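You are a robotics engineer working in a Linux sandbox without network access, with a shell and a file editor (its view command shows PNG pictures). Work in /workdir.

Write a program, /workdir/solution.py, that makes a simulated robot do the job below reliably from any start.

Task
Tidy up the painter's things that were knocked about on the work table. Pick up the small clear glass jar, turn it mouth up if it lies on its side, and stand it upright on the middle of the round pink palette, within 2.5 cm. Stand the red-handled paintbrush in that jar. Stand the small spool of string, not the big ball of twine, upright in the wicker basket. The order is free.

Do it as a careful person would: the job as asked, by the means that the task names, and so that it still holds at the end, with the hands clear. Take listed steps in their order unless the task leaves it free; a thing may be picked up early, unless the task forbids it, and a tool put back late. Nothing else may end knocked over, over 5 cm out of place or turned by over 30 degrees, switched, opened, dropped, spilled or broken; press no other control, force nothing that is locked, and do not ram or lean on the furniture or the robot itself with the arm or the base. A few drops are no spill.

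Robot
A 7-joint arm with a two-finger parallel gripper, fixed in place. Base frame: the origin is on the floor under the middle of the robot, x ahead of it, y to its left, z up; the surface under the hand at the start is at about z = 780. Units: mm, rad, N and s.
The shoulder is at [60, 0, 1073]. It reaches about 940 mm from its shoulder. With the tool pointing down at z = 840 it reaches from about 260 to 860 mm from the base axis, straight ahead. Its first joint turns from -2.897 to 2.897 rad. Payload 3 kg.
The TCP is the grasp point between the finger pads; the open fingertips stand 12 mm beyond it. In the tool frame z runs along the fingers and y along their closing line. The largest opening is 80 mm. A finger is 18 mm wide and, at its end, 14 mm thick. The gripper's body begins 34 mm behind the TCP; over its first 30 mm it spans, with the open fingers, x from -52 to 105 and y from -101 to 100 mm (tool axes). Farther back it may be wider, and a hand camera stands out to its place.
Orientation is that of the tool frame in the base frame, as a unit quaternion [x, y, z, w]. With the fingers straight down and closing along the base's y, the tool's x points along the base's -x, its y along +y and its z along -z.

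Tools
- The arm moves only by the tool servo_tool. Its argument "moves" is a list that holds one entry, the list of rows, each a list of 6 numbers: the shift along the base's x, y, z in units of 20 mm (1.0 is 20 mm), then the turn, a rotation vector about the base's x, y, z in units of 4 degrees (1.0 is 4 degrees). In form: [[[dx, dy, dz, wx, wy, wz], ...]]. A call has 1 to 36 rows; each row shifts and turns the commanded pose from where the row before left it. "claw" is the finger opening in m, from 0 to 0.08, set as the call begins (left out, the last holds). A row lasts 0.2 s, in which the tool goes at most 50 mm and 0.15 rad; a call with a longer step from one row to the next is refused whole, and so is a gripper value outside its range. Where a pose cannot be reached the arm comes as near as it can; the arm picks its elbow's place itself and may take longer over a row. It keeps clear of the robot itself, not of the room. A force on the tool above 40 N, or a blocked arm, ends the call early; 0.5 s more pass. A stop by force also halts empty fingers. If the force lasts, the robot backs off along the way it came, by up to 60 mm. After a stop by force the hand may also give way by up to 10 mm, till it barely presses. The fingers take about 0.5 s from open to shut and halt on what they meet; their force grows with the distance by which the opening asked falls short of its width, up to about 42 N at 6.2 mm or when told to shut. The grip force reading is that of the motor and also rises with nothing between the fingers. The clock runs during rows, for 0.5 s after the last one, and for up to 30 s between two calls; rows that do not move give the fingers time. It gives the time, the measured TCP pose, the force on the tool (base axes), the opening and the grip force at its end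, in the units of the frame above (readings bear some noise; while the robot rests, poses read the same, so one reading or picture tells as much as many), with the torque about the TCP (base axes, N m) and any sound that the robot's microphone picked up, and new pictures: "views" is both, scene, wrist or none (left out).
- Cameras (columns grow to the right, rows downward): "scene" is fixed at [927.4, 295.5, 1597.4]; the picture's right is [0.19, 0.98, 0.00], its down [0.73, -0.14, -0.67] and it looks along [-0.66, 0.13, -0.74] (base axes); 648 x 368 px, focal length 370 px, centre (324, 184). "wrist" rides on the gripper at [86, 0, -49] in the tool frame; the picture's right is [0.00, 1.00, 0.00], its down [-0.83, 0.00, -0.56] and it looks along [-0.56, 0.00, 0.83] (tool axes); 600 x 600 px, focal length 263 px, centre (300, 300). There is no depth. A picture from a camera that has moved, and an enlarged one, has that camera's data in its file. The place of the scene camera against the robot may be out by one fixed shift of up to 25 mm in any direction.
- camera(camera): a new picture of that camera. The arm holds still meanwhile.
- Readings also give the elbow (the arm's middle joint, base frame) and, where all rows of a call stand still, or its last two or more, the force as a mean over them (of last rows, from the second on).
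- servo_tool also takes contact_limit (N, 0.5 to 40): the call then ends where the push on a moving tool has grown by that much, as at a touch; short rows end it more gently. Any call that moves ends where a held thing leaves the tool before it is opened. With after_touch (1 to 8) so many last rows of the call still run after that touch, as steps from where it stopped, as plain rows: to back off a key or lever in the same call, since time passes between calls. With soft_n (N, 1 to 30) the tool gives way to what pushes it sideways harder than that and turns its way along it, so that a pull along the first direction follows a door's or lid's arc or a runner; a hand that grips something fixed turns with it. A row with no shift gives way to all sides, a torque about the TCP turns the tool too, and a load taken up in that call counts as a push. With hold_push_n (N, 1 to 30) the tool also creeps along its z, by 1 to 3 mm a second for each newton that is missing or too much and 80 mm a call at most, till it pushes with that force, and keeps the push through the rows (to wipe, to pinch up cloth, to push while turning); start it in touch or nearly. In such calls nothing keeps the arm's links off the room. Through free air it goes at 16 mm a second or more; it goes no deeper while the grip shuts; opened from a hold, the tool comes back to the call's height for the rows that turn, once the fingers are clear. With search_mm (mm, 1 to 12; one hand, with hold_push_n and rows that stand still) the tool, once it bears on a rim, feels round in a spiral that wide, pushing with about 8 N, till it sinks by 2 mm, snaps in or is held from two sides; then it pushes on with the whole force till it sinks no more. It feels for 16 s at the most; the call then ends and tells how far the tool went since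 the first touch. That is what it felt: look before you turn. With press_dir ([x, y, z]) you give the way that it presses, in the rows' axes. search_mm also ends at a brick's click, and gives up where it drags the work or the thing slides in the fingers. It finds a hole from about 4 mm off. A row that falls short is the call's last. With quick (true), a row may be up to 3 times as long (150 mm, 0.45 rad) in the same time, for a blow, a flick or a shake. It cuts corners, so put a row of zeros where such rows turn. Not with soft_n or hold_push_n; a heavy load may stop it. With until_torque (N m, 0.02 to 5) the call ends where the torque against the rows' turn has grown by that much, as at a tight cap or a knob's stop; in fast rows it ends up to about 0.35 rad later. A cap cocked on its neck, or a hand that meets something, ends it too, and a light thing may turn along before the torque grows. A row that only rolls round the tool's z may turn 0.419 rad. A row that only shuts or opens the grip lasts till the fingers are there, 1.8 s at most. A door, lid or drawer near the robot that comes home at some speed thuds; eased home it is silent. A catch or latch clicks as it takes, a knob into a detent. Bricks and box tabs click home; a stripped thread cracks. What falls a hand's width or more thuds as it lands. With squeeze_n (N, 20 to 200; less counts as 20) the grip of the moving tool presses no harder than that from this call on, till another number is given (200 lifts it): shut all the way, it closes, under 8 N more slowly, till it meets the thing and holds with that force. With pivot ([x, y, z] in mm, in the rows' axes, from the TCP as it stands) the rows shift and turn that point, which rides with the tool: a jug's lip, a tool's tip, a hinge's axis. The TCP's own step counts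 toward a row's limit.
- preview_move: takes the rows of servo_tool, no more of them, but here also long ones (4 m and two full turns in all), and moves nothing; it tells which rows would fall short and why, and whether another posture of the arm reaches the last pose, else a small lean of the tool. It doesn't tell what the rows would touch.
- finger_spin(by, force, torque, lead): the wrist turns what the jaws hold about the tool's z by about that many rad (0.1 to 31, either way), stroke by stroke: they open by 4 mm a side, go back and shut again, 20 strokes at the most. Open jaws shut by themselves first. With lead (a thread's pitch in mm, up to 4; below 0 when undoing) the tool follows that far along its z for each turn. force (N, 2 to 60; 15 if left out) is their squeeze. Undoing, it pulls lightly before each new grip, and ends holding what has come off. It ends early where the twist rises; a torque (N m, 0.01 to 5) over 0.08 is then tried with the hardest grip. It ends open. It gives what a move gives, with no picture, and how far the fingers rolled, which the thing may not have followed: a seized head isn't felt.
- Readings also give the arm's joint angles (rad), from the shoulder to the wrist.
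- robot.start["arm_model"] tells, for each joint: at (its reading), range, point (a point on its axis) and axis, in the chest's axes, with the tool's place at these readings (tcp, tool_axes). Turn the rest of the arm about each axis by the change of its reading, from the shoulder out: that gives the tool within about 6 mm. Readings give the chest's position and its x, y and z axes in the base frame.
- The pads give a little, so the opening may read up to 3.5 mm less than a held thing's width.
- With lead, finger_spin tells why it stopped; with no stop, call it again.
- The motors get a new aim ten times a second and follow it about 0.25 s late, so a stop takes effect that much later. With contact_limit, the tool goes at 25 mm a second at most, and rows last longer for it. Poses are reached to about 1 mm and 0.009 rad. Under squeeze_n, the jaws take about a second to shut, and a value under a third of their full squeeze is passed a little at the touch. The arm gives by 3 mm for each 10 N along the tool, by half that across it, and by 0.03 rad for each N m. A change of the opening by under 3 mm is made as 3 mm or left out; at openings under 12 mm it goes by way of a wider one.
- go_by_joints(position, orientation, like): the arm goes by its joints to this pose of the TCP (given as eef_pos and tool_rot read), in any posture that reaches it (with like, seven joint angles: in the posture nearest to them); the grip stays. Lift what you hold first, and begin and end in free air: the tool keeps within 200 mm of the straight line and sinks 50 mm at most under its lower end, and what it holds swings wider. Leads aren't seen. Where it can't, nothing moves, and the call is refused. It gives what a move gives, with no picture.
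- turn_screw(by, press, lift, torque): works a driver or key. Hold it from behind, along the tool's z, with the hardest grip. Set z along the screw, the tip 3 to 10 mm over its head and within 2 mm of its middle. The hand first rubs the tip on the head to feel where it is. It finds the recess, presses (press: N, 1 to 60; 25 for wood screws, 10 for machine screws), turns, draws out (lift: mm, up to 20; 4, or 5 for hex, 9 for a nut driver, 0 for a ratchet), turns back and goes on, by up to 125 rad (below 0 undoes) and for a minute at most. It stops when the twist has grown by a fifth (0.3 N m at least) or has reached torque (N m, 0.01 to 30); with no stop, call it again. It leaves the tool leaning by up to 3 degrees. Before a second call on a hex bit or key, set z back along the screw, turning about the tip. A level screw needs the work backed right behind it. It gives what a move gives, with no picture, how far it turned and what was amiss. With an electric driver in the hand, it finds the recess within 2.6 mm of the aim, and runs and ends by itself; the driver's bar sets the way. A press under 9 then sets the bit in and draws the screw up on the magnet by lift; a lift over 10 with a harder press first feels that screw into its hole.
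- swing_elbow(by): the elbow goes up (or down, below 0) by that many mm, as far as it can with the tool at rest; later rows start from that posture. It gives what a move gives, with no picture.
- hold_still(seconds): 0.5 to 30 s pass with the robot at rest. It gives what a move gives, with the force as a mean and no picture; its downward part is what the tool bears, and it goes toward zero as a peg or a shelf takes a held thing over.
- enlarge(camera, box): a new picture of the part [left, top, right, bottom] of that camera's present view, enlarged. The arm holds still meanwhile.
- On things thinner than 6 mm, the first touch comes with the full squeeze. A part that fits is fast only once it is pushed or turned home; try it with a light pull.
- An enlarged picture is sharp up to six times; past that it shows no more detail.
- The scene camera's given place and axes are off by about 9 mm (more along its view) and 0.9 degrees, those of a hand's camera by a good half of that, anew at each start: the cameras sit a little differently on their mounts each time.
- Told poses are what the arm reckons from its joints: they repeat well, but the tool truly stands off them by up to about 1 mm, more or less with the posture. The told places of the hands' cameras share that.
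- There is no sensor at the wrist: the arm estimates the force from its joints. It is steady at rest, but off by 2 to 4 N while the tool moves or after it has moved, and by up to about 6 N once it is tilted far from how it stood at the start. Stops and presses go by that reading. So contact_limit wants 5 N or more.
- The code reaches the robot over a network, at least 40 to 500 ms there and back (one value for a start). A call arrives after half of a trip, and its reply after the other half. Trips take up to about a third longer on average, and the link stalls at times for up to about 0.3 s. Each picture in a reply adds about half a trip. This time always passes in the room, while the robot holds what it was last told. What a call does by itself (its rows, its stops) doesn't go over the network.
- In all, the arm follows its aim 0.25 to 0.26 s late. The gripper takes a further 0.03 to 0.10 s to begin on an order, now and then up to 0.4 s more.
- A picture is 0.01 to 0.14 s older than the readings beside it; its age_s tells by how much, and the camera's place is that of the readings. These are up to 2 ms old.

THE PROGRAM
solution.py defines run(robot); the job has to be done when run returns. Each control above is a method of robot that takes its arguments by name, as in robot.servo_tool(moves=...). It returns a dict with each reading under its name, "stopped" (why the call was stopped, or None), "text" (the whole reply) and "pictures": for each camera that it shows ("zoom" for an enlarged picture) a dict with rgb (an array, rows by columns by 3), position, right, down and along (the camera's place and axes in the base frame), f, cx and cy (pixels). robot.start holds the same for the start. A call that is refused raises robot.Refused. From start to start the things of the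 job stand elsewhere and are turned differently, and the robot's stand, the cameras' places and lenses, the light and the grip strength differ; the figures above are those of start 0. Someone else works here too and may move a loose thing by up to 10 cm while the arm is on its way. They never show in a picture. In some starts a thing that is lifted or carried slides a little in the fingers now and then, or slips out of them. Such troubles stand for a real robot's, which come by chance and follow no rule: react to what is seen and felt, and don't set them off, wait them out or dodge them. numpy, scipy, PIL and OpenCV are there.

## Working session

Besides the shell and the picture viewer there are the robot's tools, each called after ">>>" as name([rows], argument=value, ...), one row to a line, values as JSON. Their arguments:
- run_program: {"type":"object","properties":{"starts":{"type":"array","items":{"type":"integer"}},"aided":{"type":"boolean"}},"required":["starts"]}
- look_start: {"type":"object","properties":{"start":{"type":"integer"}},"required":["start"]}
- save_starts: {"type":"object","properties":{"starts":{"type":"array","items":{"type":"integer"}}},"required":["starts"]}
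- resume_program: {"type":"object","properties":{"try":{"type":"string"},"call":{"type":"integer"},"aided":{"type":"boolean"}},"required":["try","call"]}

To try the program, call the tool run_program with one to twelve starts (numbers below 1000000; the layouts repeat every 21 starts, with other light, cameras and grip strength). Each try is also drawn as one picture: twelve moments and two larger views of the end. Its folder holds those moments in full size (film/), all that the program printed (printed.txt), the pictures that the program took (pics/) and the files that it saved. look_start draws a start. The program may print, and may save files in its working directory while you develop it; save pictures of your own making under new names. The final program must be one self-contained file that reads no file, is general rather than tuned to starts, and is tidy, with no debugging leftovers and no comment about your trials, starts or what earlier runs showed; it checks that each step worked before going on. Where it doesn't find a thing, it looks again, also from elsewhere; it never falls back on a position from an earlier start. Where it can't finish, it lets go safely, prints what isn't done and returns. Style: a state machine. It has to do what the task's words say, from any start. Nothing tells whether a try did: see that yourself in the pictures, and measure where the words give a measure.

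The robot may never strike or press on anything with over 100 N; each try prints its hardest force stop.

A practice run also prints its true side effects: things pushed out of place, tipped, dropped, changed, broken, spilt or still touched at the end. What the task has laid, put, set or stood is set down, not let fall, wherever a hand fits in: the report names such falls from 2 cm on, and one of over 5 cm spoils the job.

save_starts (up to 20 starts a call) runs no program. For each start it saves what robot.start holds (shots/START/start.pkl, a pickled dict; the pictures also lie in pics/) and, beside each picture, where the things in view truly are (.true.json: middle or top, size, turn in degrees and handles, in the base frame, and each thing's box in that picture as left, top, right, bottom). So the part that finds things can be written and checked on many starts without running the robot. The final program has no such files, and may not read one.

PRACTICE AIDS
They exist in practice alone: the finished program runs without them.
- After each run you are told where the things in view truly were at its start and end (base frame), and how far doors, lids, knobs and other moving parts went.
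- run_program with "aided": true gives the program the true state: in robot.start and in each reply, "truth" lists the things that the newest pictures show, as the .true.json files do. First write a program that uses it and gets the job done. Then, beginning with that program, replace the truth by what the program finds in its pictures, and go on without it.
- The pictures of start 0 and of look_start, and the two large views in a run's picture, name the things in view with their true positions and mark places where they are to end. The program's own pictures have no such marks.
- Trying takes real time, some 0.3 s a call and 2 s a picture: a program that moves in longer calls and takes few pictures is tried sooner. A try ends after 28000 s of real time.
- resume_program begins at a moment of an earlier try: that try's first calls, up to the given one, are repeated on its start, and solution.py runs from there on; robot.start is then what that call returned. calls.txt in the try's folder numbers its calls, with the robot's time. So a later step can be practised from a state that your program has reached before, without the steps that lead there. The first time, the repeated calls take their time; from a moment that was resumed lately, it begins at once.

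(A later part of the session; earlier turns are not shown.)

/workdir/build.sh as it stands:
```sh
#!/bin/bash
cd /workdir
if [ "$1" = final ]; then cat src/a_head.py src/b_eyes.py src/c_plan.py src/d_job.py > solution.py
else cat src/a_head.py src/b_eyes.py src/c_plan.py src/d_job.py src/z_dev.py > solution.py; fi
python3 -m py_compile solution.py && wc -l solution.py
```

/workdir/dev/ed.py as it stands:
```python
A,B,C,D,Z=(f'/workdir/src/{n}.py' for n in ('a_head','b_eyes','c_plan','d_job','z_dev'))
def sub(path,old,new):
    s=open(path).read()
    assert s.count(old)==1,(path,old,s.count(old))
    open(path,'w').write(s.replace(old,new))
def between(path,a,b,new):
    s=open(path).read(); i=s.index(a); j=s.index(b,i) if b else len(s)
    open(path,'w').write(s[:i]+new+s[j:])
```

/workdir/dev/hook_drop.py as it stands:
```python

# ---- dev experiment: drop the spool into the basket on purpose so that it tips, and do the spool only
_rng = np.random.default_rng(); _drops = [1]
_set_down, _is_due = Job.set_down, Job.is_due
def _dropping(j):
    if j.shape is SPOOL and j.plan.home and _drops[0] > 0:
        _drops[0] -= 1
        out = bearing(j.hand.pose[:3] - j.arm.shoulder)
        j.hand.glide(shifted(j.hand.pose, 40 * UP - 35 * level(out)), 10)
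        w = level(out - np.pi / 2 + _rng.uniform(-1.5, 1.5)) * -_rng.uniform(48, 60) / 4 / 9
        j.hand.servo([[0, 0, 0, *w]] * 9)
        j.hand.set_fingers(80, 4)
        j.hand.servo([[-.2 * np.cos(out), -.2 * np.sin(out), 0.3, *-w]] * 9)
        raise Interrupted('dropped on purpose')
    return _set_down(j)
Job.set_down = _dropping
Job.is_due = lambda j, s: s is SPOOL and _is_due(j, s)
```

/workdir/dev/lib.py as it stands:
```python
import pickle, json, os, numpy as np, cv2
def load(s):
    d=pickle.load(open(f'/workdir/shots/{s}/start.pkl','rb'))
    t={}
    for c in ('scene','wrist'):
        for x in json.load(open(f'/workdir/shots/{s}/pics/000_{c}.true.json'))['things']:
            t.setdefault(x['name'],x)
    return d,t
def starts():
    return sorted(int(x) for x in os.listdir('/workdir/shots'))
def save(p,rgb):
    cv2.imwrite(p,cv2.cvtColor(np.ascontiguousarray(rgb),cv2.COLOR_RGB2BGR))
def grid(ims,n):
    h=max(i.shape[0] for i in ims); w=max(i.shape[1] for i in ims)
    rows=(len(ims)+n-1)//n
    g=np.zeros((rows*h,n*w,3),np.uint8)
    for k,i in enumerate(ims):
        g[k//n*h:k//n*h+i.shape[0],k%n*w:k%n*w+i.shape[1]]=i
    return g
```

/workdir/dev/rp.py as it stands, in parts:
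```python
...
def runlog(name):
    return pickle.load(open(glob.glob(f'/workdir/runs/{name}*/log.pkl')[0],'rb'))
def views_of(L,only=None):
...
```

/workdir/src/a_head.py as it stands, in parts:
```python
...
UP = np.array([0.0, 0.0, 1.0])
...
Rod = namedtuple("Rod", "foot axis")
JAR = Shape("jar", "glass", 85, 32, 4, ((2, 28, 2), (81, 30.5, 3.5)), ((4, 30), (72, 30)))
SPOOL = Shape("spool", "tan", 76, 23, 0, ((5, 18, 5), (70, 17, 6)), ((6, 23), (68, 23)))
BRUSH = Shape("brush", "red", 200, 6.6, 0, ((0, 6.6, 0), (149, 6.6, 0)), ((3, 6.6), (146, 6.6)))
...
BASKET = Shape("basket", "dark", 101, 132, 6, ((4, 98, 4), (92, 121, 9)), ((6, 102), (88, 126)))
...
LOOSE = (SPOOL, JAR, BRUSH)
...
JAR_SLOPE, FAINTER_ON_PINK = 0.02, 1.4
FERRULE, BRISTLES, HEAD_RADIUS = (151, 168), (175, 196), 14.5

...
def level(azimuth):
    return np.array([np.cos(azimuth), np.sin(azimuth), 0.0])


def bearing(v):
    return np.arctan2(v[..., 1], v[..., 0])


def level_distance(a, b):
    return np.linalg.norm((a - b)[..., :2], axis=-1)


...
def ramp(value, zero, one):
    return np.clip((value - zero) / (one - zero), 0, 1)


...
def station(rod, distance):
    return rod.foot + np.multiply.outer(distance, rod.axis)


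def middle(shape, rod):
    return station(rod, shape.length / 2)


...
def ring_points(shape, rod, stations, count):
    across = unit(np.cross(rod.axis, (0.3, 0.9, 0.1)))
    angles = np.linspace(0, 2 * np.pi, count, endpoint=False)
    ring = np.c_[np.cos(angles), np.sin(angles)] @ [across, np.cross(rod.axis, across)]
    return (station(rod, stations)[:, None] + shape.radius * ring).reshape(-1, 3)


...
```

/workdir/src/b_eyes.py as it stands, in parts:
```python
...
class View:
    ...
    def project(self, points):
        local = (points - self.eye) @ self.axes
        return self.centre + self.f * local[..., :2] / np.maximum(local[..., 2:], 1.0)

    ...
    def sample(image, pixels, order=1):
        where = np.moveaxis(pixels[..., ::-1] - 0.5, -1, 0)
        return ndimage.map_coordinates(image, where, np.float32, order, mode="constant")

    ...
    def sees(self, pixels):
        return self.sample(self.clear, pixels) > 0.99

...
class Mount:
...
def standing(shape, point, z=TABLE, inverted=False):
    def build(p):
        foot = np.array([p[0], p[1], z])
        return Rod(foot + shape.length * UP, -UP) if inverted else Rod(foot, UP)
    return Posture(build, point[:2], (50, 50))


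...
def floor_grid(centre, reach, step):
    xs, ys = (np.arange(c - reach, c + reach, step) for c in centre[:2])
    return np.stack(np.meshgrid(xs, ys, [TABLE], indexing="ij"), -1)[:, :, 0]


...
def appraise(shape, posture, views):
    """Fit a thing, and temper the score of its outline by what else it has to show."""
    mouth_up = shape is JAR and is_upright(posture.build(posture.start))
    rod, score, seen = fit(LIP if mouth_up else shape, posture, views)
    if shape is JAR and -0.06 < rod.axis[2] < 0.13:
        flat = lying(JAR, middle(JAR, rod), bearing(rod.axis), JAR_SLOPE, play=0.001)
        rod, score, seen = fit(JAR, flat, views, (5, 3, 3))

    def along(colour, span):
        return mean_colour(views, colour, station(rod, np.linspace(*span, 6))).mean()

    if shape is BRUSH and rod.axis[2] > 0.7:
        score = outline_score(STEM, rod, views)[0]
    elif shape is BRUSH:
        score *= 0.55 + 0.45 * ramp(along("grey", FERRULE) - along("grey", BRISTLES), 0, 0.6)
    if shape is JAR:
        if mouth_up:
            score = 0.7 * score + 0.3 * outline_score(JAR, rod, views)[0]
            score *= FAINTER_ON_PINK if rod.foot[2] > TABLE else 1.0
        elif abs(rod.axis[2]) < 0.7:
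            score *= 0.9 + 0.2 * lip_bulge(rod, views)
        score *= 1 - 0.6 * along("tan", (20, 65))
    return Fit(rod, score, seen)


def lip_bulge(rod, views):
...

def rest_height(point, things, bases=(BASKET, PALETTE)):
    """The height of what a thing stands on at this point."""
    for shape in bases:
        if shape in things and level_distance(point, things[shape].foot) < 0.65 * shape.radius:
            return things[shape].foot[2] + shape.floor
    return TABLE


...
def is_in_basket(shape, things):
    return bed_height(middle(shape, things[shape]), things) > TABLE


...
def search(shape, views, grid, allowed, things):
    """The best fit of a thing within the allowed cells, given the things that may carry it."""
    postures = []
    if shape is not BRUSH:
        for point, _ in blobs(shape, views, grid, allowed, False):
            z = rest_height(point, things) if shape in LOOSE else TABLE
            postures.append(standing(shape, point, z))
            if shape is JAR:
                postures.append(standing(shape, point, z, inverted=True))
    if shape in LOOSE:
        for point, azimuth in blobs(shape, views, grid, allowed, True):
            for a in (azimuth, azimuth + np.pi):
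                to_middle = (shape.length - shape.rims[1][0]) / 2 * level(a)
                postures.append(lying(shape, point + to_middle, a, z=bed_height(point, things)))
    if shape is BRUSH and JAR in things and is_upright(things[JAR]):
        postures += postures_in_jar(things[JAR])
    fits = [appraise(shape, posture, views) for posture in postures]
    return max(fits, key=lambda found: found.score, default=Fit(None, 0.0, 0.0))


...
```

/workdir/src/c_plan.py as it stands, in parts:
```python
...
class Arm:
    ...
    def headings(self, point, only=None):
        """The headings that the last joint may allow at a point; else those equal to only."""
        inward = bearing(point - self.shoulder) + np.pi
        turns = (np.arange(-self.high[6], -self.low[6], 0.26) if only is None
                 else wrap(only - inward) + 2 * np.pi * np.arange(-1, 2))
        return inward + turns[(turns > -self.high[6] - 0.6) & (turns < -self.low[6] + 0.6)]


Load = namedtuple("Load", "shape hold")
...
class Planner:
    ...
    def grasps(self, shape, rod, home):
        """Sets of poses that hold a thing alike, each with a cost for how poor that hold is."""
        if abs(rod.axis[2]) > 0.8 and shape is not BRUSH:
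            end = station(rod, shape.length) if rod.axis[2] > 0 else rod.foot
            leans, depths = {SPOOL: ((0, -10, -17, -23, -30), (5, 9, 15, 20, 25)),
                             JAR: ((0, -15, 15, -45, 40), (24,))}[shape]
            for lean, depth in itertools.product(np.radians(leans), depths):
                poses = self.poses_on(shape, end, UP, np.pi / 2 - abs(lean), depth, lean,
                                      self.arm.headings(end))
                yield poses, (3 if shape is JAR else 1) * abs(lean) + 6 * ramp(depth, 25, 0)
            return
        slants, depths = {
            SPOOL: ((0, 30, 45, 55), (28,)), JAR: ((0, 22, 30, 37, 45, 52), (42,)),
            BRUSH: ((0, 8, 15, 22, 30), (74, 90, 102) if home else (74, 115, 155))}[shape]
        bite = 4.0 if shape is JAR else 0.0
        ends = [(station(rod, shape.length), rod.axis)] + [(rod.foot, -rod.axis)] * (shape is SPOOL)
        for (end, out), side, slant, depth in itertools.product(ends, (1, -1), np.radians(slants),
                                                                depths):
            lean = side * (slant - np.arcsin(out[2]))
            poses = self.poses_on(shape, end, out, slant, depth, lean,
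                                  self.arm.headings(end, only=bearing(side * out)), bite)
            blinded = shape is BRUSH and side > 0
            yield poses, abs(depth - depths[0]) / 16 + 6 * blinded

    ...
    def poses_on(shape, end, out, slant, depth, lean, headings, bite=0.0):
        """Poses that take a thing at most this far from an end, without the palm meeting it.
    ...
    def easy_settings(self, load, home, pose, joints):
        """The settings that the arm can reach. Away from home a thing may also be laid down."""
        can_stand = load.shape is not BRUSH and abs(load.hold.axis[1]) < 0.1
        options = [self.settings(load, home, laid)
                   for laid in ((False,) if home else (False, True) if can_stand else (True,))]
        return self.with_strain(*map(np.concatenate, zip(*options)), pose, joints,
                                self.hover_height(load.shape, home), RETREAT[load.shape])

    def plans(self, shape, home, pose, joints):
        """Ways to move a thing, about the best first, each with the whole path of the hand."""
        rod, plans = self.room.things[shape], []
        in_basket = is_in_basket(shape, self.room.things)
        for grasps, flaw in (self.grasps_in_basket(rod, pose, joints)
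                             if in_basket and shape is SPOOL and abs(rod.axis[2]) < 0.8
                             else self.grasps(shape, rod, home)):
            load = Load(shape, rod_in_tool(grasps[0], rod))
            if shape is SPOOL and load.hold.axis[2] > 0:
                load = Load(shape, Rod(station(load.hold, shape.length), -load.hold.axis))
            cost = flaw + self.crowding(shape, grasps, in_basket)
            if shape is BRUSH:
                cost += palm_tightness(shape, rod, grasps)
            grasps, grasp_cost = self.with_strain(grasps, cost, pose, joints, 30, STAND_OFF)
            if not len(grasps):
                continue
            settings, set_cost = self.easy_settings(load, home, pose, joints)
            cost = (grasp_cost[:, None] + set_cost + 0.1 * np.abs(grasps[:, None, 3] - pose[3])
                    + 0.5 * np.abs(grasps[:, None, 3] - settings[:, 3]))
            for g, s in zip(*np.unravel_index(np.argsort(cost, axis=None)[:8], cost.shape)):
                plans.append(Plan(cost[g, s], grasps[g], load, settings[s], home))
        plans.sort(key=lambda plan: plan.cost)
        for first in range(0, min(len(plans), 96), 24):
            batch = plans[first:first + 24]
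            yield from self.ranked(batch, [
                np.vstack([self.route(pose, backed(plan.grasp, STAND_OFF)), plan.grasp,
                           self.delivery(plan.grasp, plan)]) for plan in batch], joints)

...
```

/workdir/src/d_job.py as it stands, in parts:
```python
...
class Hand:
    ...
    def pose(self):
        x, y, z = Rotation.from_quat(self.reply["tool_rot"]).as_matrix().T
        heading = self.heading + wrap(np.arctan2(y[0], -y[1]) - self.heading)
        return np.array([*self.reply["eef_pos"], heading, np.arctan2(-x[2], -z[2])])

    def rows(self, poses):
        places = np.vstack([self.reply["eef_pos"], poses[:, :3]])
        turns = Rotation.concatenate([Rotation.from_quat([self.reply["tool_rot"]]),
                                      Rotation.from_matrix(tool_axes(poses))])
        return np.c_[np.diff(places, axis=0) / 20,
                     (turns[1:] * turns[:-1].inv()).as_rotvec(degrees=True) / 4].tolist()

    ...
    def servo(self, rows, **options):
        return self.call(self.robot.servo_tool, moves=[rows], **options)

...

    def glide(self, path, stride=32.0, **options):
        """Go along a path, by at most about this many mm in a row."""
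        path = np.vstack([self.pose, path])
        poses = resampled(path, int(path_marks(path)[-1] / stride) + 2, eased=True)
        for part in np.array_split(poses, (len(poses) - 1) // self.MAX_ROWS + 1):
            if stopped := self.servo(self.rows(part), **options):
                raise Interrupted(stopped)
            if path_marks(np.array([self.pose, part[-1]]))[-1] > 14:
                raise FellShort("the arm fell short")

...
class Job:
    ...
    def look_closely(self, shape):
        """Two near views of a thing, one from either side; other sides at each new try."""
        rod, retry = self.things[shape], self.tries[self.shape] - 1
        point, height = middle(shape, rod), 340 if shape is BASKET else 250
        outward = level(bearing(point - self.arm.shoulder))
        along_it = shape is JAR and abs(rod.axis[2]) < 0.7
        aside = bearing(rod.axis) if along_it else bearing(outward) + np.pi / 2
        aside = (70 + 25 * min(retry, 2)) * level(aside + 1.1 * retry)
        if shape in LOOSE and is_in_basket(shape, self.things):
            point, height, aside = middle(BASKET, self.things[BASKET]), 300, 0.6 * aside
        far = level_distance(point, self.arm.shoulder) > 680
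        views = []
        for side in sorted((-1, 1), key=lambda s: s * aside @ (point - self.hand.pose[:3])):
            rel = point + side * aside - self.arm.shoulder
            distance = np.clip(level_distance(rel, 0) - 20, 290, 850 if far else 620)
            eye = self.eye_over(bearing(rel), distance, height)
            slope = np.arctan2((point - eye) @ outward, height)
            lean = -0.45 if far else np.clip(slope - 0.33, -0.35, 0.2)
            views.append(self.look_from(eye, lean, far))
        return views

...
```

View /tmp/ends.png

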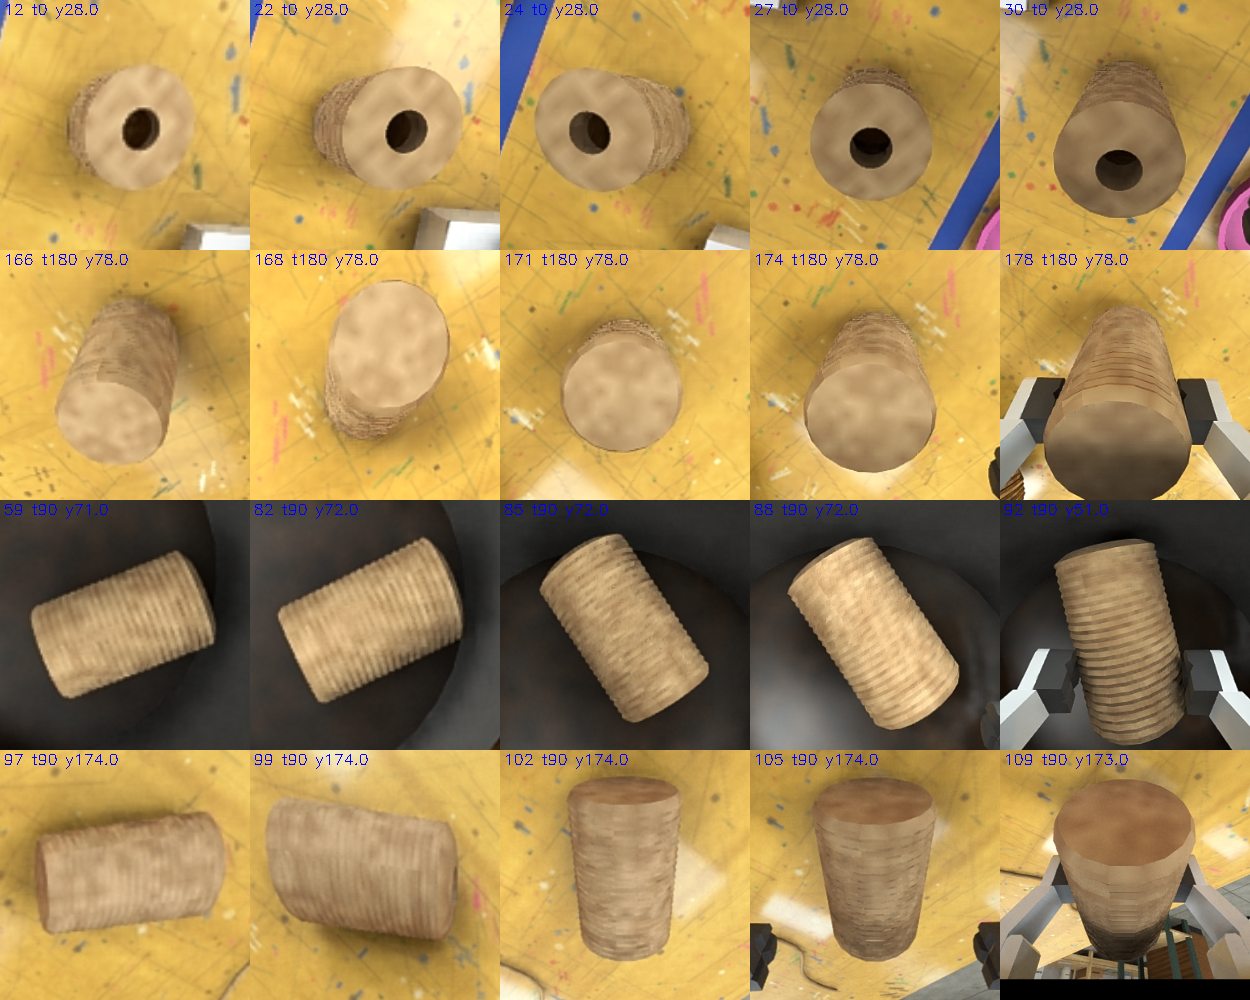

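```bash
cd /workdir && python3 - <<'PY'
exec(open('dev/ed.py').read())
sub(B,'''def rest_height(''','''def hole_at_top(rod, views):
    """Whether the spool's hole is at its top (1) or at its foot (-1); 0 if neither end shows."""
    votes, total = 0.0, 0.0
    for view, (end, side) in itertools.product(views, ((0, -1), (SPOOL.length, 1))):
        hole, face = (view.project(ring_points(SPOOL._replace(radius=radius), rod, [end], 8))
                      for radius in (HOLE_RADIUS / 2, 2 * HOLE_RADIUS))
        sight = view.eye - station(rod, end)
        pixels_across = 2 * HOLE_RADIUS * view.f * side * (sight @ rod.axis) / (sight @ sight)
        weight = ramp(pixels_across, 3, 8) * view.sees(face).all()
        inside, around = (view.sample(view.rgb[..., 1], pixels) + 1 for pixels in (hole, face))
        votes += weight * side * (2 * ramp(inside.min() / np.median(around), 0.8, 0.6) - 1)
        total += weight
    return votes / max(total, 1.0)


def rest_height(''')
sub(B,'''        score *= 1 - 0.6 * along("tan", (20, 65))
''','''        score *= 1 - 0.6 * along("tan", (20, 65))
    if shape is SPOOL:
        score *= 0.92 + 0.08 * hole_at_top(rod, views)
''')
sub(B,'''            postures.append(standing(shape, point, z))
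            if shape is JAR:
''','''            postures.append(standing(shape, point, z))
            if shape in LOOSE:
''')
sub(A,"HEAD_RADIUS = (151, 168), (175, 196), 14.5","HEAD_RADIUS, HOLE_RADIUS = (151, 168), (175, 196), 14.5, 7.0")
sub(C,'''        ends = [(station(rod, shape.length), rod.axis)] + [(rod.foot, -rod.axis)] * (shape is SPOOL)
        for (end, out), side, slant, depth in itertools.product(ends, (1, -1), np.radians(slants),
                                                                depths):
            lean = side * (slant - np.arcsin(out[2]))
            poses = self.poses_on(shape, end, out, slant, depth, lean,
                                  self.arm.headings(end, only=bearing(side * out)), bite)
''','''        end = station(rod, shape.length)
        for side, slant, depth in itertools.product((1, -1), np.radians(slants), depths):
            lean = side * (slant - np.arcsin(rod.axis[2]))
            poses = self.poses_on(shape, end, rod.axis, slant, depth, lean,
                                  self.arm.headings(end, only=bearing(side * rod.axis)), bite)
''')
sub(C,'''            if shape is SPOOL and load.hold.axis[2] > 0:
                load = Load(shape, Rod(station(load.hold, shape.length), -load.hold.axis))
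''','')
sub(C,"SPOOL: ((0, -10, -17, -23, -30), (5, 9, 15, 20, 25)),","SPOOL: ((0, -10, -17, -23, -30, -42), (5, 9, 15, 20, 25)),")
sub(C,'''        can_stand = load.shape is not BRUSH and abs(load.hold.axis[1]) < 0.1
''','''        can_stand = load.shape is not BRUSH and not is_in_basket(load.shape, self.room.things)
''')
sub(D,'''        along_it = shape is JAR and abs(rod.axis[2]) < 0.7
        aside = bearing(rod.axis) if along_it else bearing(outward) + np.pi / 2
        aside = (70 + 25 * min(retry, 2)) * level(aside + 1.1 * retry)
        if shape in LOOSE and is_in_basket(shape, self.things):
            point, height, aside = middle(BASKET, self.things[BASKET]), 300, 0.6 * aside
''','''        along_it = shape in (JAR, SPOOL) and abs(rod.axis[2]) < 0.7
        aside = bearing(rod.axis) if along_it else bearing(outward) + np.pi / 2
        aside = (70 + 25 * min(retry, 2)) * level(aside + 1.1 * retry)
        if shape in LOOSE and is_in_basket(shape, self.things):
            point, height, aside = middle(BASKET, self.things[BASKET]), 300, 0.6 * aside
        elif shape is SPOOL and along_it:
            aside = 180 * level(bearing(rod.axis))
''')
sub(D,'''    def glide(self, path, stride=32.0, **options):
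        """Go along a path, by at most about this many mm in a row."""
''','''    def level_fingers(self):
        """Take out the roll that a move which fell short may have left."""
        roll = np.array(self.rows(self.pose[None])[0])
        if count := int(np.linalg.norm(roll)):
            self.servo([(roll / count).tolist()] * count)

    def glide(self, path, stride=32.0, **options):
        """Go along a path, by at most about this many mm in a row."""
        self.level_fingers()
''')
PY
./build.sh; awk 'length>100' src/[abcd]*.py
cat > /tmp/t4.py <<'EOF'
exec(open('/workdir/dev/rp.py').read())
for name in sys.argv[1:]:
    d=glob.glob(f'/workdir/runs/{name}*')[0]; L=runlog(name); V=views_of(L); print(name)
    marks=[(n,int(k),s) for n,k,s in re.findall(r'^([A-Z_]+) #(\d+) t=\S+ ?(\w*)',open(d+'/dev.txt').read(),re.M)]
    for (n,k,s),(_,k2,_) in zip(marks,marks[1:]):
        if n=='SURVEY' or (n=='INSPECT' and s=='spool'):
            vs=[V[i] for i in range(k+1,k2+1) if i in V]
            if n=='INSPECT': vs=vs[-2:]
            T={}
            for v in vs: T.update(v.truth)
            if 'string spool' not in T: continue
            t=T['string spool']; c=np.array(t['centre']); g=floor_grid(c,120,4.); things={}
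            if 'wicker basket' in T: b=T['wicker basket']; things[BASKET]=Rod(np.array([*b.get('top',b.get('centre'))[:2],780.]),UP)
            f=search(SPOOL,vs,g,level_distance(g,c)<50,things)
            if f.rod is None: print(n[:3],k,'none'); continue
            print(f"  {n[:3]}{k} t{t['tilt']} z{c[2]:.0f} {f.score:.2f} ax{f.rod.axis.round(1)} ev {hole_at_top(f.rod,vs):.2f}",np.array([hole_at_top(f.rod,[v]) for v in vs]).round(1))
EOF
python3 /tmp/t4.py 024_start0 021_start68 023_start12 023_start3
```

```text
1849 solution.py
024_start0
  SUR0 t0 z818 0.91 ax[0. 0. 1.] ev 1.00 [0.6 0.5 0.9 0.  0.  1.  1.  0. ]
  INS16 t0 z818 0.97 ax[0. 0. 1.] ev 1.00 [1. 1.]
  SUR43 t90 z809 0.65 ax[ 0.9 -0.3  0. ] ev 0.00 [0. 0. 0. 0.]
  INS51 t90 z809 0.90 ax[-0.9  0.3  0. ] ev 0.00 [0. 0.]
  SUR66 t90 z809 0.77 ax[-1.   0.3  0.1] ev 0.00 [0. 0. 0. 0.]
  INS74 t90 z809 0.88 ax[ 1.  -0.3  0. ] ev 0.00 [0. 0.]
  SUR96 t90 z809 0.78 ax[ 0.7 -0.7  0. ] ev 0.00 [0. 0. 0. 0.]
  INS104 t90 z809 0.88 ax[ 0.7 -0.7  0.1] ev 0.00 [0. 0.]
  SUR133 t180 z818 0.96 ax[-0. -0. -1.] ev 0.89 [0.9 0.  0.  0. ]
  SUR152 t180 z818 0.90 ax[-0. -0. -1.] ev 0.89 [0.9 0.  0.  0. ]
  INS160 t180 z818 0.88 ax[-0. -0. -1.] ev 1.00 [1. 1.]
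  SUR183 t180 z818 0.90 ax[-0. -0. -1.] ev 0.89 [0.9 0.  0.  0. ]
  INS191 t180 z818 0.94 ax[-0. -0. -1.] ev 1.00 [1. 1.]
  SUR213 t180 z818 0.91 ax[-0. -0. -1.] ev 0.84 [0.8 0.  0.  0. ]
  INS221 t180 z818 0.96 ax[-0. -0. -1.] ev 1.00 [1. 1.]
  SUR243 t180 z818 0.94 ax[-0. -0. -1.] ev 0.84 [0.8 0.  0.  0. ]
  INS251 t180 z818 0.87 ax[-0. -0. -1.] ev 1.00 [1. 1.]
  SUR277 t180 z824 0.87 ax[-0. -0. -1.] ev 0.52 [0.  0.5 0.  0. ]
021_start68
  SUR0 t90 z809 0.72 ax[0.5 0.9 0.1] ev -0.14 [ 0.   0.   0.   0.   0.   0.  -0.1  0. ]
  INS16 t90 z809 0.91 ax[-0.5 -0.9  0. ] ev 0.00 [0. 0.]
  SUR31 t90 z809 0.79 ax[0.4 0.9 0.1] ev 0.00 [0. 0. 0. 0.]
  INS39 t90 z809 0.90 ax[0.5 0.9 0. ] ev 0.00 [0. 0.]
  SUR64 t90 z803 0.77 ax[ 0.1  1.  -0. ] ev 0.07 [0.  0.  0.  0.1]
  SUR83 t90 z803 0.77 ax[ 0.1  1.  -0. ] ev 0.09 [0.1 0.  0.  0. ]
  INS91 t90 z803 0.87 ax[ 0.1  1.  -0. ] ev 0.00 [0. 0.]
  SUR117 t90 z803 0.75 ax[-0.1 -1.   0. ] ev 0.11 [0.  0.  0.  0.1]
  SUR151 t90 z803 0.77 ax[-0.1 -1.   0. ] ev 0.11 [0.1 0.  0.  0. ]
  SUR181 t90 z803 0.76 ax[-0.1 -1.   0. ] ev 0.11 [0.1 0.  0.  0. ]
  SUR216 t90 z803 0.76 ax[-0.1 -1.   0. ] ev 0.10 [0.1 0.  0.  0. ]
  SUR241 t90 z803 0.76 ax[-0.1 -1.   0. ] ev 0.10 [0.1 0.  0.  0. ]
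  SUR277 t90 z803 0.75 ax[-0.1 -1.   0. ] ev 0.09 [0.  0.  0.  0.1]
  INS285 t90 z803 0.83 ax[-0.1 -1.  -0. ] ev 0.91 [0.4 0.5]
  SUR317 t90 z802 0.74 ax[0.1 1.  0. ] ev 0.04 [0. 0. 0. 0.]
  INS325 t90 z802 0.69 ax[-0.1 -1.   0. ] ev 0.00 [0. 0.]
  SUR350 t90 z802 0.83 ax[ 0.  1. -0.] ev 0.05 [0. 0. 0. 0.]
  INS358 t90 z802 0.86 ax[0. 1. 0.] ev 0.04 [0. 0.]
  SUR381 t90 z802 0.80 ax[-1.  -0.1  0. ] ev 0.01 [0. 0. 0. 0.]
  INS389 t90 z802 0.82 ax[-1.  -0.1  0. ] ev 0.00 [0. 0.]
  SUR414 t90 z802 0.75 ax[-0.1 -1.   0. ] ev 0.02 [0. 0. 0. 0.]
  INS422 t90 z802 0.75 ax[-0.1 -1.   0. ] ev 0.00 [0. 0.]
  SUR450 t90 z802 0.79 ax[ 0. -1. -0.] ev 0.03 [0. 0. 0. 0.]
023_start12
  SUR0 t0 z818 0.87 ax[0. 0. 1.] ev 1.00 [0.  0.6 0.3 0.4 0.  1.  1.  0. ]
  INS16 t0 z818 0.85 ax[0. 0. 1.] ev 1.00 [1. 1.]
  SUR43 t0 z824 0.70 ax[0. 0. 1.] ev 0.44 [0.3 0.2 0.  0. ]
  INS51 t0 z824 0.98 ax[0. 0. 1.] ev 1.00 [1. 1.]
  SUR73 t0 z824 0.71 ax[0. 0. 1.] ev 0.43 [0.3 0.2 0.  0. ]
  SUR106 t0 z824 0.72 ax[0. 0. 1.] ev 0.43 [0.3 0.2 0.  0. ]
  SUR140 t0 z824 0.69 ax[0. 0. 1.] ev 0.44 [0.3 0.2 0.  0. ]
023_start3
  SUR0 t0 z818 0.83 ax[0. 0. 1.] ev 1.00 [0.  0.5 0.6 1.  0.  1.  0.  0. ]
  INS16 t0 z818 0.77 ax[0. 0. 1.] ev 1.00 [1. 1.]
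  SUR43 t0 z824 0.85 ax[0. 0. 1.] ev 0.45 [0.3 0.2 0.  0. ]
  INS51 t0 z824 0.71 ax[0. 0. 1.] ev 1.00 [1. 1.]
  SUR73 t0 z824 0.86 ax[0. 0. 1.] ev 0.45 [0.3 0.2 0.  0. ]
  SUR106 t0 z824 0.88 ax[0. 0. 1.] ev 0.45 [0.3 0.2 0.  0. ]
  SUR141 t0 z824 0.86 ax[0. 0. 1.] ev 0.45 [0.3 0.2 0.  0. ]
```

```bash
cd /workdir && sed -i 's/uniform(48, 60)/uniform(52, 66)/' dev/hook_drop.py && ./build.sh && cat dev/hook_drop.py >> solution.py
```

```text
1849 solution.py
```

>>> run_program(starts=[21,22,24,25,36], aided=true)

```text
start 21: the program ran to its end; ended at 163 s after 82 calls; force stops 0; side effects: none; picture: runs/025_start21/film.png
truly, at the start (base frame, mm): brush jar middle [398.0, 378.0, 811.0], turned -140.0 degrees; round palette middle [308.0, 499.0, 786.0], turned 6.0 degrees; string spool middle [227.0, 614.0, 818.0], turned 28.0 degrees; wicker basket top [594.0, 641.0, 786.0], turned -30.0 degrees; wash brush middle [137.0, 431.0, 786.0], turned -48.0 degrees; wash brush jar top [425.0, 350.0, 810.0], turned -140.0 degrees; twine ball middle [478.0, 285.0, 829.0], turned 135.0 degrees; wicker basket middle [594.0, 641.0, 830.0], turned -30.0 degrees
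truly, at the end (base frame, mm): brush jar middle [398.0, 378.0, 811.0], turned -140.0 degrees; round palette middle [308.0, 499.0, 786.0], turned 6.0 degrees; string spool middle [569.0, 586.0, 824.0], turned 18.0 degrees; wicker basket top [594.0, 641.0, 786.0], turned -30.0 degrees; wash brush middle [137.0, 431.0, 786.0], turned -48.0 degrees; wash brush jar top [425.0, 350.0, 810.0], turned -140.0 degrees
truly, parts that move: stickered laptop lid turns from 0 (shut) to 135 (open) degrees: 107 at the start, 107 to 107 on the way, 107 at the end
set_down was interrupted: dropped on purpose
Not done: the jar does not stand on the middle of the palette; the brush does not stand in the jar

start 22: the program ran to its end; ended at 176 s after 82 calls; force stops 0; side effects: none; picture: runs/025_start22/film.png
truly, at the start (base frame, mm): brush jar middle [434.0, 343.0, 811.0], turned -140.0 degrees; round palette middle [260.0, 446.0, 786.0], turned -103.0 degrees; string spool middle [361.0, 560.0, 818.0], turned -178.0 degrees; wicker basket top [657.0, 633.0, 786.0], turned 75.0 degrees; wash brush middle [291.0, 197.0, 786.0], turned -44.0 degrees; wash brush jar top [461.0, 315.0, 810.0], turned -140.0 degrees
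truly, at the end (base frame, mm): brush jar middle [434.0, 343.0, 811.0], turned -140.0 degrees; round palette middle [260.0, 446.0, 786.0], turned -103.0 degrees; string spool middle [605.0, 596.0, 824.0], turned 167.0 degrees; wicker basket top [657.0, 633.0, 786.0], turned 75.0 degrees; wash brush middle [291.0, 197.0, 786.0], turned -44.0 degrees; wash brush jar top [461.0, 315.0, 810.0], turned -140.0 degrees; twine offcut middle [5.0, 646.0, 782.0]
truly, parts that move: stickered laptop lid turns from 0 (shut) to 135 (open) degrees: 107 at the start, 107 to 107 on the way, 107 at the end
set_down was interrupted: dropped on purpose
Not done: the jar does not stand on the middle of the palette; the brush does not stand in the jar

start 24: the program ran to its end; ended at 200 s after 83 calls; force stops 0; side effects: none; picture: runs/025_start24/film.png
truly, at the start (base frame, mm): brush jar middle [549.0, -64.0, 811.0], turned 175.0 degrees; round palette middle [491.0, 259.0, 786.0], turned 179.0 degrees; string spool middle [329.0, 474.0, 818.0], turned -59.0 degrees; wicker basket top [911.0, -13.0, 786.0], turned 101.0 degrees; wash brush middle [380.0, -7.0, 786.0], turned 175.0 degrees; wash brush jar top [548.0, -103.0, 810.0], turned 175.0 degrees; card set middle [655.0, 382.0, 828.0], turned 117.0 degrees; card set middle [649.0, 387.0, 825.0], turned 112.0 degrees; card set middle [645.0, 386.0, 822.0], turned 120.0 degrees; card set middle [640.0, 388.0, 819.0], turned 108.0 degrees; card set middle [638.0, 393.0, 816.0], turned 116.0 degrees; paperback book middle [643.0, 364.0, 797.0], turned 110.0 degrees
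truly, at the end (base frame, mm): brush jar middle [549.0, -64.0, 811.0], turned 175.0 degrees; round palette middle [491.0, 259.0, 786.0], turned 179.0 degrees; string spool middle [856.0, -12.0, 824.0], turned -61.0 degrees; wicker basket top [911.0, -13.0, 786.0], turned 101.0 degrees; wash brush middle [380.0, -7.0, 786.0], turned 175.0 degrees
truly, parts that move: stickered laptop lid turns from 0 (shut) to 135 (open) degrees: 107 at the start, 107 to 107 on the way, 107 at the end
set_down was interrupted: dropped on purpose
Not done: the jar does not stand on the middle of the palette; the brush does not stand in the jar

start 25: the program ran to its end; ended at 222 s after 107 calls; force stops 0; side effects: none; picture: runs/025_start25/film.png
truly, at the start (base frame, mm): brush jar middle [481.0, -14.0, 811.0], turned 4.0 degrees; round palette middle [517.0, 239.0, 786.0], turned -17.0 degrees; string spool middle [338.0, 304.0, 818.0], turned -31.0 degrees; wicker basket top [869.0, 56.0, 786.0], turned -20.0 degrees; wash brush middle [423.0, 66.0, 786.0], turned 26.0 degrees; wash brush jar top [481.0, -52.0, 810.0], turned 4.0 degrees; twine ball middle [490.0, -136.0, 829.0], turned 90.0 degrees
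truly, at the end (base frame, mm): brush jar middle [481.0, -14.0, 811.0], turned 4.0 degrees; round palette middle [517.0, 239.0, 786.0], turned -17.0 degrees; string spool middle [898.0, 70.0, 824.0], turned -12.0 degrees; wicker basket top [869.0, 56.0, 786.0], turned -20.0 degrees; wash brush middle [423.0, 66.0, 786.0], turned 26.0 degrees; wash brush jar top [481.0, -52.0, 810.0], turned 4.0 degrees; twine offcut middle [410.0, 504.0, 782.0]
truly, parts that move: stickered laptop lid turns from 0 (shut) to 135 (open) degrees: 107 at the start, 107 to 107 on the way, 107 at the end
set_down was interrupted: dropped on purpose
grasp was interrupted: the thing is not before the fingers
Not done: the jar does not stand on the middle of the palette; the brush does not stand in the jar

start 36: the program ran to its end; ended at 180 s after 78 calls; force stops 0; side effects: twine spool was dropped, not set down; picture: runs/025_start36/film.png
truly, at the start (base frame, mm): brush jar middle [485.0, 213.0, 819.0], turned 56.0 degrees; round palette middle [465.0, 272.0, 786.0], turned -174.0 degrees; string spool middle [294.0, 403.0, 818.0], turned -159.0 degrees; wicker basket top [925.0, 237.0, 786.0], turned 40.0 degrees; wash brush middle [301.0, 181.0, 786.0], turned 61.0 degrees; wash brush jar top [485.0, 176.0, 810.0], turned 56.0 degrees; twine ball middle [490.0, 67.0, 829.0], turned 91.0 degrees
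truly, at the end (base frame, mm): brush jar middle [485.0, 213.0, 819.0], turned 56.0 degrees; round palette middle [465.0, 272.0, 786.0], turned -174.0 degrees; string spool middle [858.0, 226.0, 824.0], turned -142.0 degrees; wicker basket top [925.0, 237.0, 786.0], turned 40.0 degrees; wash brush jar top [485.0, 176.0, 810.0], turned 56.0 degrees; stickered laptop lid middle [805.0, -170.0, 876.0], turned to 107.0 degrees (shut 0.0, open 135.0)
truly, parts that move: stickered laptop lid turns from 0 (shut) to 135 (open) degrees: 107 at the start, 107 to 107 on the way, 107 at the end
set_down was interrupted: dropped on purpose
Not done: the spool does not stand in the basket; the jar does not stand on the middle of the palette; the brush does not stand in the jar
```

```bash
cd /workdir && ls && cat build.sh && wc -l src/*.py && cat dev/sum.sh && dev/sum.sh 025_start36 | head -120
```

```text
__pycache__
build.sh
dev
pics
runs
shots
solution.py
src
start0
#!/bin/bash
cd /workdir
if [ "$1" = final ]; then cat src/a_head.py src/b_eyes.py src/c_plan.py src/d_job.py > solution.py
else cat src/a_head.py src/b_eyes.py src/c_plan.py src/d_job.py src/z_dev.py > solution.py; fi
python3 -m py_compile solution.py && wc -l solution.py
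  187 src/a_head.py
  522 src/b_eyes.py
  441 src/c_plan.py
  615 src/d_job.py
   84 src/z_dev.py
 1849 total
#!/bin/bash
# only the unusual lines of runs
python3 - "$@" <<'PY'
import sys,re,glob
for a in sys.argv[1:]:
  for d in sorted(glob.glob(f'/workdir/runs/{a}*'),key=lambda d:int(d.split('start')[-1])):
    print('=====',d.split('/')[-1]); out=[]; st=''; tops=[]
    for l in open(d+'/dev.txt').read().split('\n'):
        l=re.sub(r' +',' ',l).replace('[ ','[').replace(' ]',']')
        if re.match(r'[A-Z_]+ #',l): w=l.split(); st=w[0][:4]+w[1]; continue
        if m:=re.match(r' carry top (\d+)',l): tops.append(m[1]); continue
        m=re.match(r' (search|refit) (\w+) ([-\d.]+).*err \[([^\]]*)\]',l)
        if m:
            e=max(abs(float(x)) for x in m[4].split())
            if float(m[3])>(0.5 if m[2]=='jar' else .6) and e<(7 if m[2] in('basket','palette') else 5): continue
        m=re.match(r' hold sc ([\d.]+) d=(\d+).*err \[([^\]]*)\]',l)
        if m and int(m[2])<6 and max(abs(float(x)) for x in m[3].split())<5: continue
        if re.match(r' #',l):
            if 'stopped' not in l or 'changed by as much' in l: continue
            l=re.sub(r' (t=\S+|ff=\S+|q=\[.*?\])','',l)
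        if ' plan cost' in l:
            if not st.startswith('PREP'): continue
            l=re.sub(r' hold=.*','',l)
        if l and not re.match(' !! glide',l) and not (out and out[-1].endswith(l[:170]) and '!!' in l): out.append(st+l[:170])
    print('\n'.join(out),'| tops',*tops)
PY
===== 025_start36
PREP#24 plan cost 13.1 spool home=True g=[294. 403. 851.][344. -23.] s=[894. 229. 857.][359. -23.]
ALIG#36 SHORT row 3 (row 3: the arm is stretched; short by 1.0 mm and 0.105 rad)
SURV#46 search spool 0.49 seen 1.7 [861. 225. 824.] [0. 0. 1.] err [2.72 -0.95 0.] tilt0
SURV#46 refit spool 0.01 seen 3.2 [310. 404. 818.] [0. 0. 1.] err [-548.2 177.64 -6.] tilt0
SURV#46 search spool 0.44 seen 3.0 [861. 225. 824.] [0. 0. 1.] err [2.92 -0.86 0.] tilt0
SURV#62 search spool 0.49 seen 1.6 [861. 225. 824.] [0. 0. 1.] err [2.68 -0.64 0.] tilt0
SURV#62 search spool 0.47 seen 2.9 [861. 225. 824.] [0. 0. 1.] err [3.03 -0.62 0.] tilt0 | tops 206 198
```

```bash
cd /workdir && cat src/a_head.py
```

```text
"""Tidy the painter's things: spool into the basket, jar onto the palette, brush into the jar.

The hand camera is calibrated on the grain of the table. Things are found by fitting their
outlines to its pictures, and whatever else stands about is carved out of the same pictures.
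A state machine moves one thing at a time, and looks before each grasp and each release.

Units are mm and rad. A pose is (x, y, z, heading, lean): the closing line of the fingers stays
level, the camera's side of the hand points along the heading, and the hand leans toward it.
"""
import contextlib
import copy
import itertools
from collections import Counter, namedtuple
from enum import Enum, auto
from functools import cached_property

import cv2
import numpy as np
from scipy import ndimage
from scipy.optimize import least_squares
from scipy.spatial.transform import Rotation

TABLE = 780.0
UP = np.array([0.0, 0.0, 1.0])
CAMERA = np.array([86.0, 0.0, -49.0])
FULL_OPENING = 80.0

# Every thing is a body of revolution about a rod that runs from its foot to its top.
# rims: (station, radius, rounding) of both ends; flank: (station, radius) of both ends.
Shape = namedtuple("Shape", "name colour length radius floor rims flank")
Rod = namedtuple("Rod", "foot axis")

JAR = Shape("jar", "glass", 85, 32, 4, ((2, 28, 2), (81, 30.5, 3.5)), ((4, 30), (72, 30)))
SPOOL = Shape("spool", "tan", 76, 23, 0, ((5, 18, 5), (70, 17, 6)), ((6, 23), (68, 23)))
BRUSH = Shape("brush", "red", 200, 6.6, 0, ((0, 6.6, 0), (149, 6.6, 0)), ((3, 6.6), (146, 6.6)))
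PALETTE = Shape("palette", "pink", 12, 50, 12, ((0, 49, 0), (12, 50, 0)), ((0, 49), (12, 50)))
BASKET = Shape("basket", "dark", 101, 132, 6, ((4, 98, 4), (92, 121, 9)), ((6, 102), (88, 126)))
LIP = JAR._replace(rims=((80, 31, 3), (81, 31, 3)), flank=((80, 34), (81, 34)))
STEM = BRUSH._replace(rims=((85, 6.6, 0), (149, 6.6, 0)), flank=((85, 6.6), (146, 6.6)))
SHAPES = (PALETTE, BASKET, BRUSH, JAR, SPOOL)
LOOSE = (SPOOL, JAR, BRUSH)
HOME_OF = {SPOOL: BASKET, JAR: PALETTE, BRUSH: JAR}
JAR_SLOPE, FAINTER_ON_PINK = 0.02, 1.4
FERRULE, BRISTLES, HEAD_RADIUS, HOLE_RADIUS = (151, 168), (175, 196), 14.5, 7.0


# ---------------------------------------------------------------------------------- geometry

def unit(v):
    return v / np.maximum(np.linalg.norm(v, axis=-1, keepdims=True), 1e-9)


def level(azimuth):
    return np.array([np.cos(azimuth), np.sin(azimuth), 0.0])


def bearing(v):
    return np.arctan2(v[..., 1], v[..., 0])


def level_distance(a, b):
    return np.linalg.norm((a - b)[..., :2], axis=-1)


def wrap(angle):
    return (angle + np.pi) % (2 * np.pi) - np.pi


def ramp(value, zero, one):
    return np.clip((value - zero) / (one - zero), 0, 1)


def tool_axes(pose):
    """The tool's axes as columns, for one pose or an array of them."""
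    ch, sh, cl, sl = (f(pose[..., k]) for k in (3, 4) for f in (np.cos, np.sin))
    return np.stack([np.stack([cl * ch, cl * sh, -sl], -1), np.stack([sh, -ch, 0 * sh], -1),
                     np.stack([-sl * ch, -sl * sh, -cl], -1)], -1)


def to_world(pose, points):
    return pose[..., None, :3] + points @ np.swapaxes(tool_axes(pose), -1, -2)


def shifted(pose, by):
    return pose + np.append(by, (0.0, 0.0))


def backed(pose, distance):
    """The pose drawn back along the fingers."""
    out = pose.copy()
    out[..., :3] -= distance * tool_axes(pose)[..., 2]
    return out


def station(rod, distance):
    return rod.foot + np.multiply.outer(distance, rod.axis)


def middle(shape, rod):
    return station(rod, shape.length / 2)


def is_upright(rod):
    return rod.axis[2] > 0.95


def rod_in_tool(pose, rod):
    axes = tool_axes(pose)
    return Rod((rod.foot - pose[:3]) @ axes, rod.axis @ axes)


def rod_in_world(pose, hold):
    axes = tool_axes(pose)
    return Rod(pose[:3] + axes @ hold.foot, axes @ hold.axis)


def box_points(*spans, step=14.0):
    """Points on the faces of a box that is given by its three spans."""
    ticks = [np.linspace(a, b, int(np.ceil(abs(b - a) / step)) + 1) for a, b in spans]
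    points = np.array(list(itertools.product(*ticks)))
    return points[np.any([np.isin(points[:, k], spans[k]) for k in range(3)], axis=0)]


def finger_parts(opening):
    """Corners of the convex parts of both fingers, in tool axes."""
    tip = box_points((-9, 9), (0, 14), (-9, 12), step=30)
    shank = np.vstack([box_points((-9, 9), (4, 14), (-10, -9), step=30),
                       box_points((-11, 11), (10, 28), (-34, -24), step=30)])
    return [(part + (0, opening / 2, 0)) * (1, side, 1)
            for part in (tip, shank) for side in (1, -1)]


def hand_points():
    """Points on the palm, its two attachments and the last link of the arm, in tool axes."""
    around = np.linspace(0, 2 * np.pi, 12, endpoint=False)
    link = [(45 * np.cos(a), 45 * np.sin(a), z) for a in around for z in (-105, -135, -165)]
    return np.vstack([box_points((-20, 20), (-100, 100), (-34, -34), step=20),
                      box_points((-28, 28), (-101, 101), (-90, -90), step=50),
                      box_points((-52, -30), (-17, 17), (-78, -38), step=22),
                      box_points((78, 105), (-14, 14), (-70, -38), step=30),
                      box_points((-25, 25), (-95, -60), (-140, -105), step=50), link])


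def ring_points(shape, rod, stations, count):
    across = unit(np.cross(rod.axis, (0.3, 0.9, 0.1)))
    angles = np.linspace(0, 2 * np.pi, count, endpoint=False)
    ring = np.c_[np.cos(angles), np.sin(angles)] @ [across, np.cross(rod.axis, across)]
    return (station(rod, stations)[:, None] + shape.radius * ring).reshape(-1, 3)


def rim_points(shape, rod):
    return ring_points(shape, rod, [shape.length], 24)


def surface_points(shape, rod):
    return ring_points(shape, rod, np.linspace(0, shape.length, shape.length // 20 + 2), 10)


def displacement(shape, one, other):
    """How far apart two places of a thing are, at the end where they differ most."""
    ends = [0, shape.length]
    return np.linalg.norm(station(one, ends) - station(other, ends), axis=1).max()


def distance_to(shape, rod, points):
    """How far points lie outside a thing. Only the basket counts as hollow."""
    along = (points - rod.foot) @ rod.axis
    out = np.sqrt(np.maximum(np.sum((points - rod.foot) ** 2, -1) - along ** 2, 0))
    if shape is BASKET:
        (s0, r0, _), (s1, r1, thickness) = shape.rims
        share = ramp((along - s0) * (s1 - s0) + (out - r0) * (r1 - r0), 0,
                     (s1 - s0) ** 2 + (r1 - r0) ** 2)
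        return np.hypot(along - s0 - share * (s1 - s0), out - r0 - share * (r1 - r0)) - thickness
    beyond, out = np.abs(along - shape.length / 2) - shape.length / 2, out - shape.radius
    return (np.hypot(np.maximum(beyond, 0), np.maximum(out, 0))
            + np.minimum(np.maximum(beyond, out), 0))


def leeway_in_basket(basket, points):
    """How far points lie inside the basket's wall, or else above its rim."""
    height = points[..., 2] - basket.foot[2]
    return np.maximum(np.interp(height, (6, 80), (92, 111)) - level_distance(points, basket.foot),
                      height - BASKET.length)


HAND = hand_points()
```

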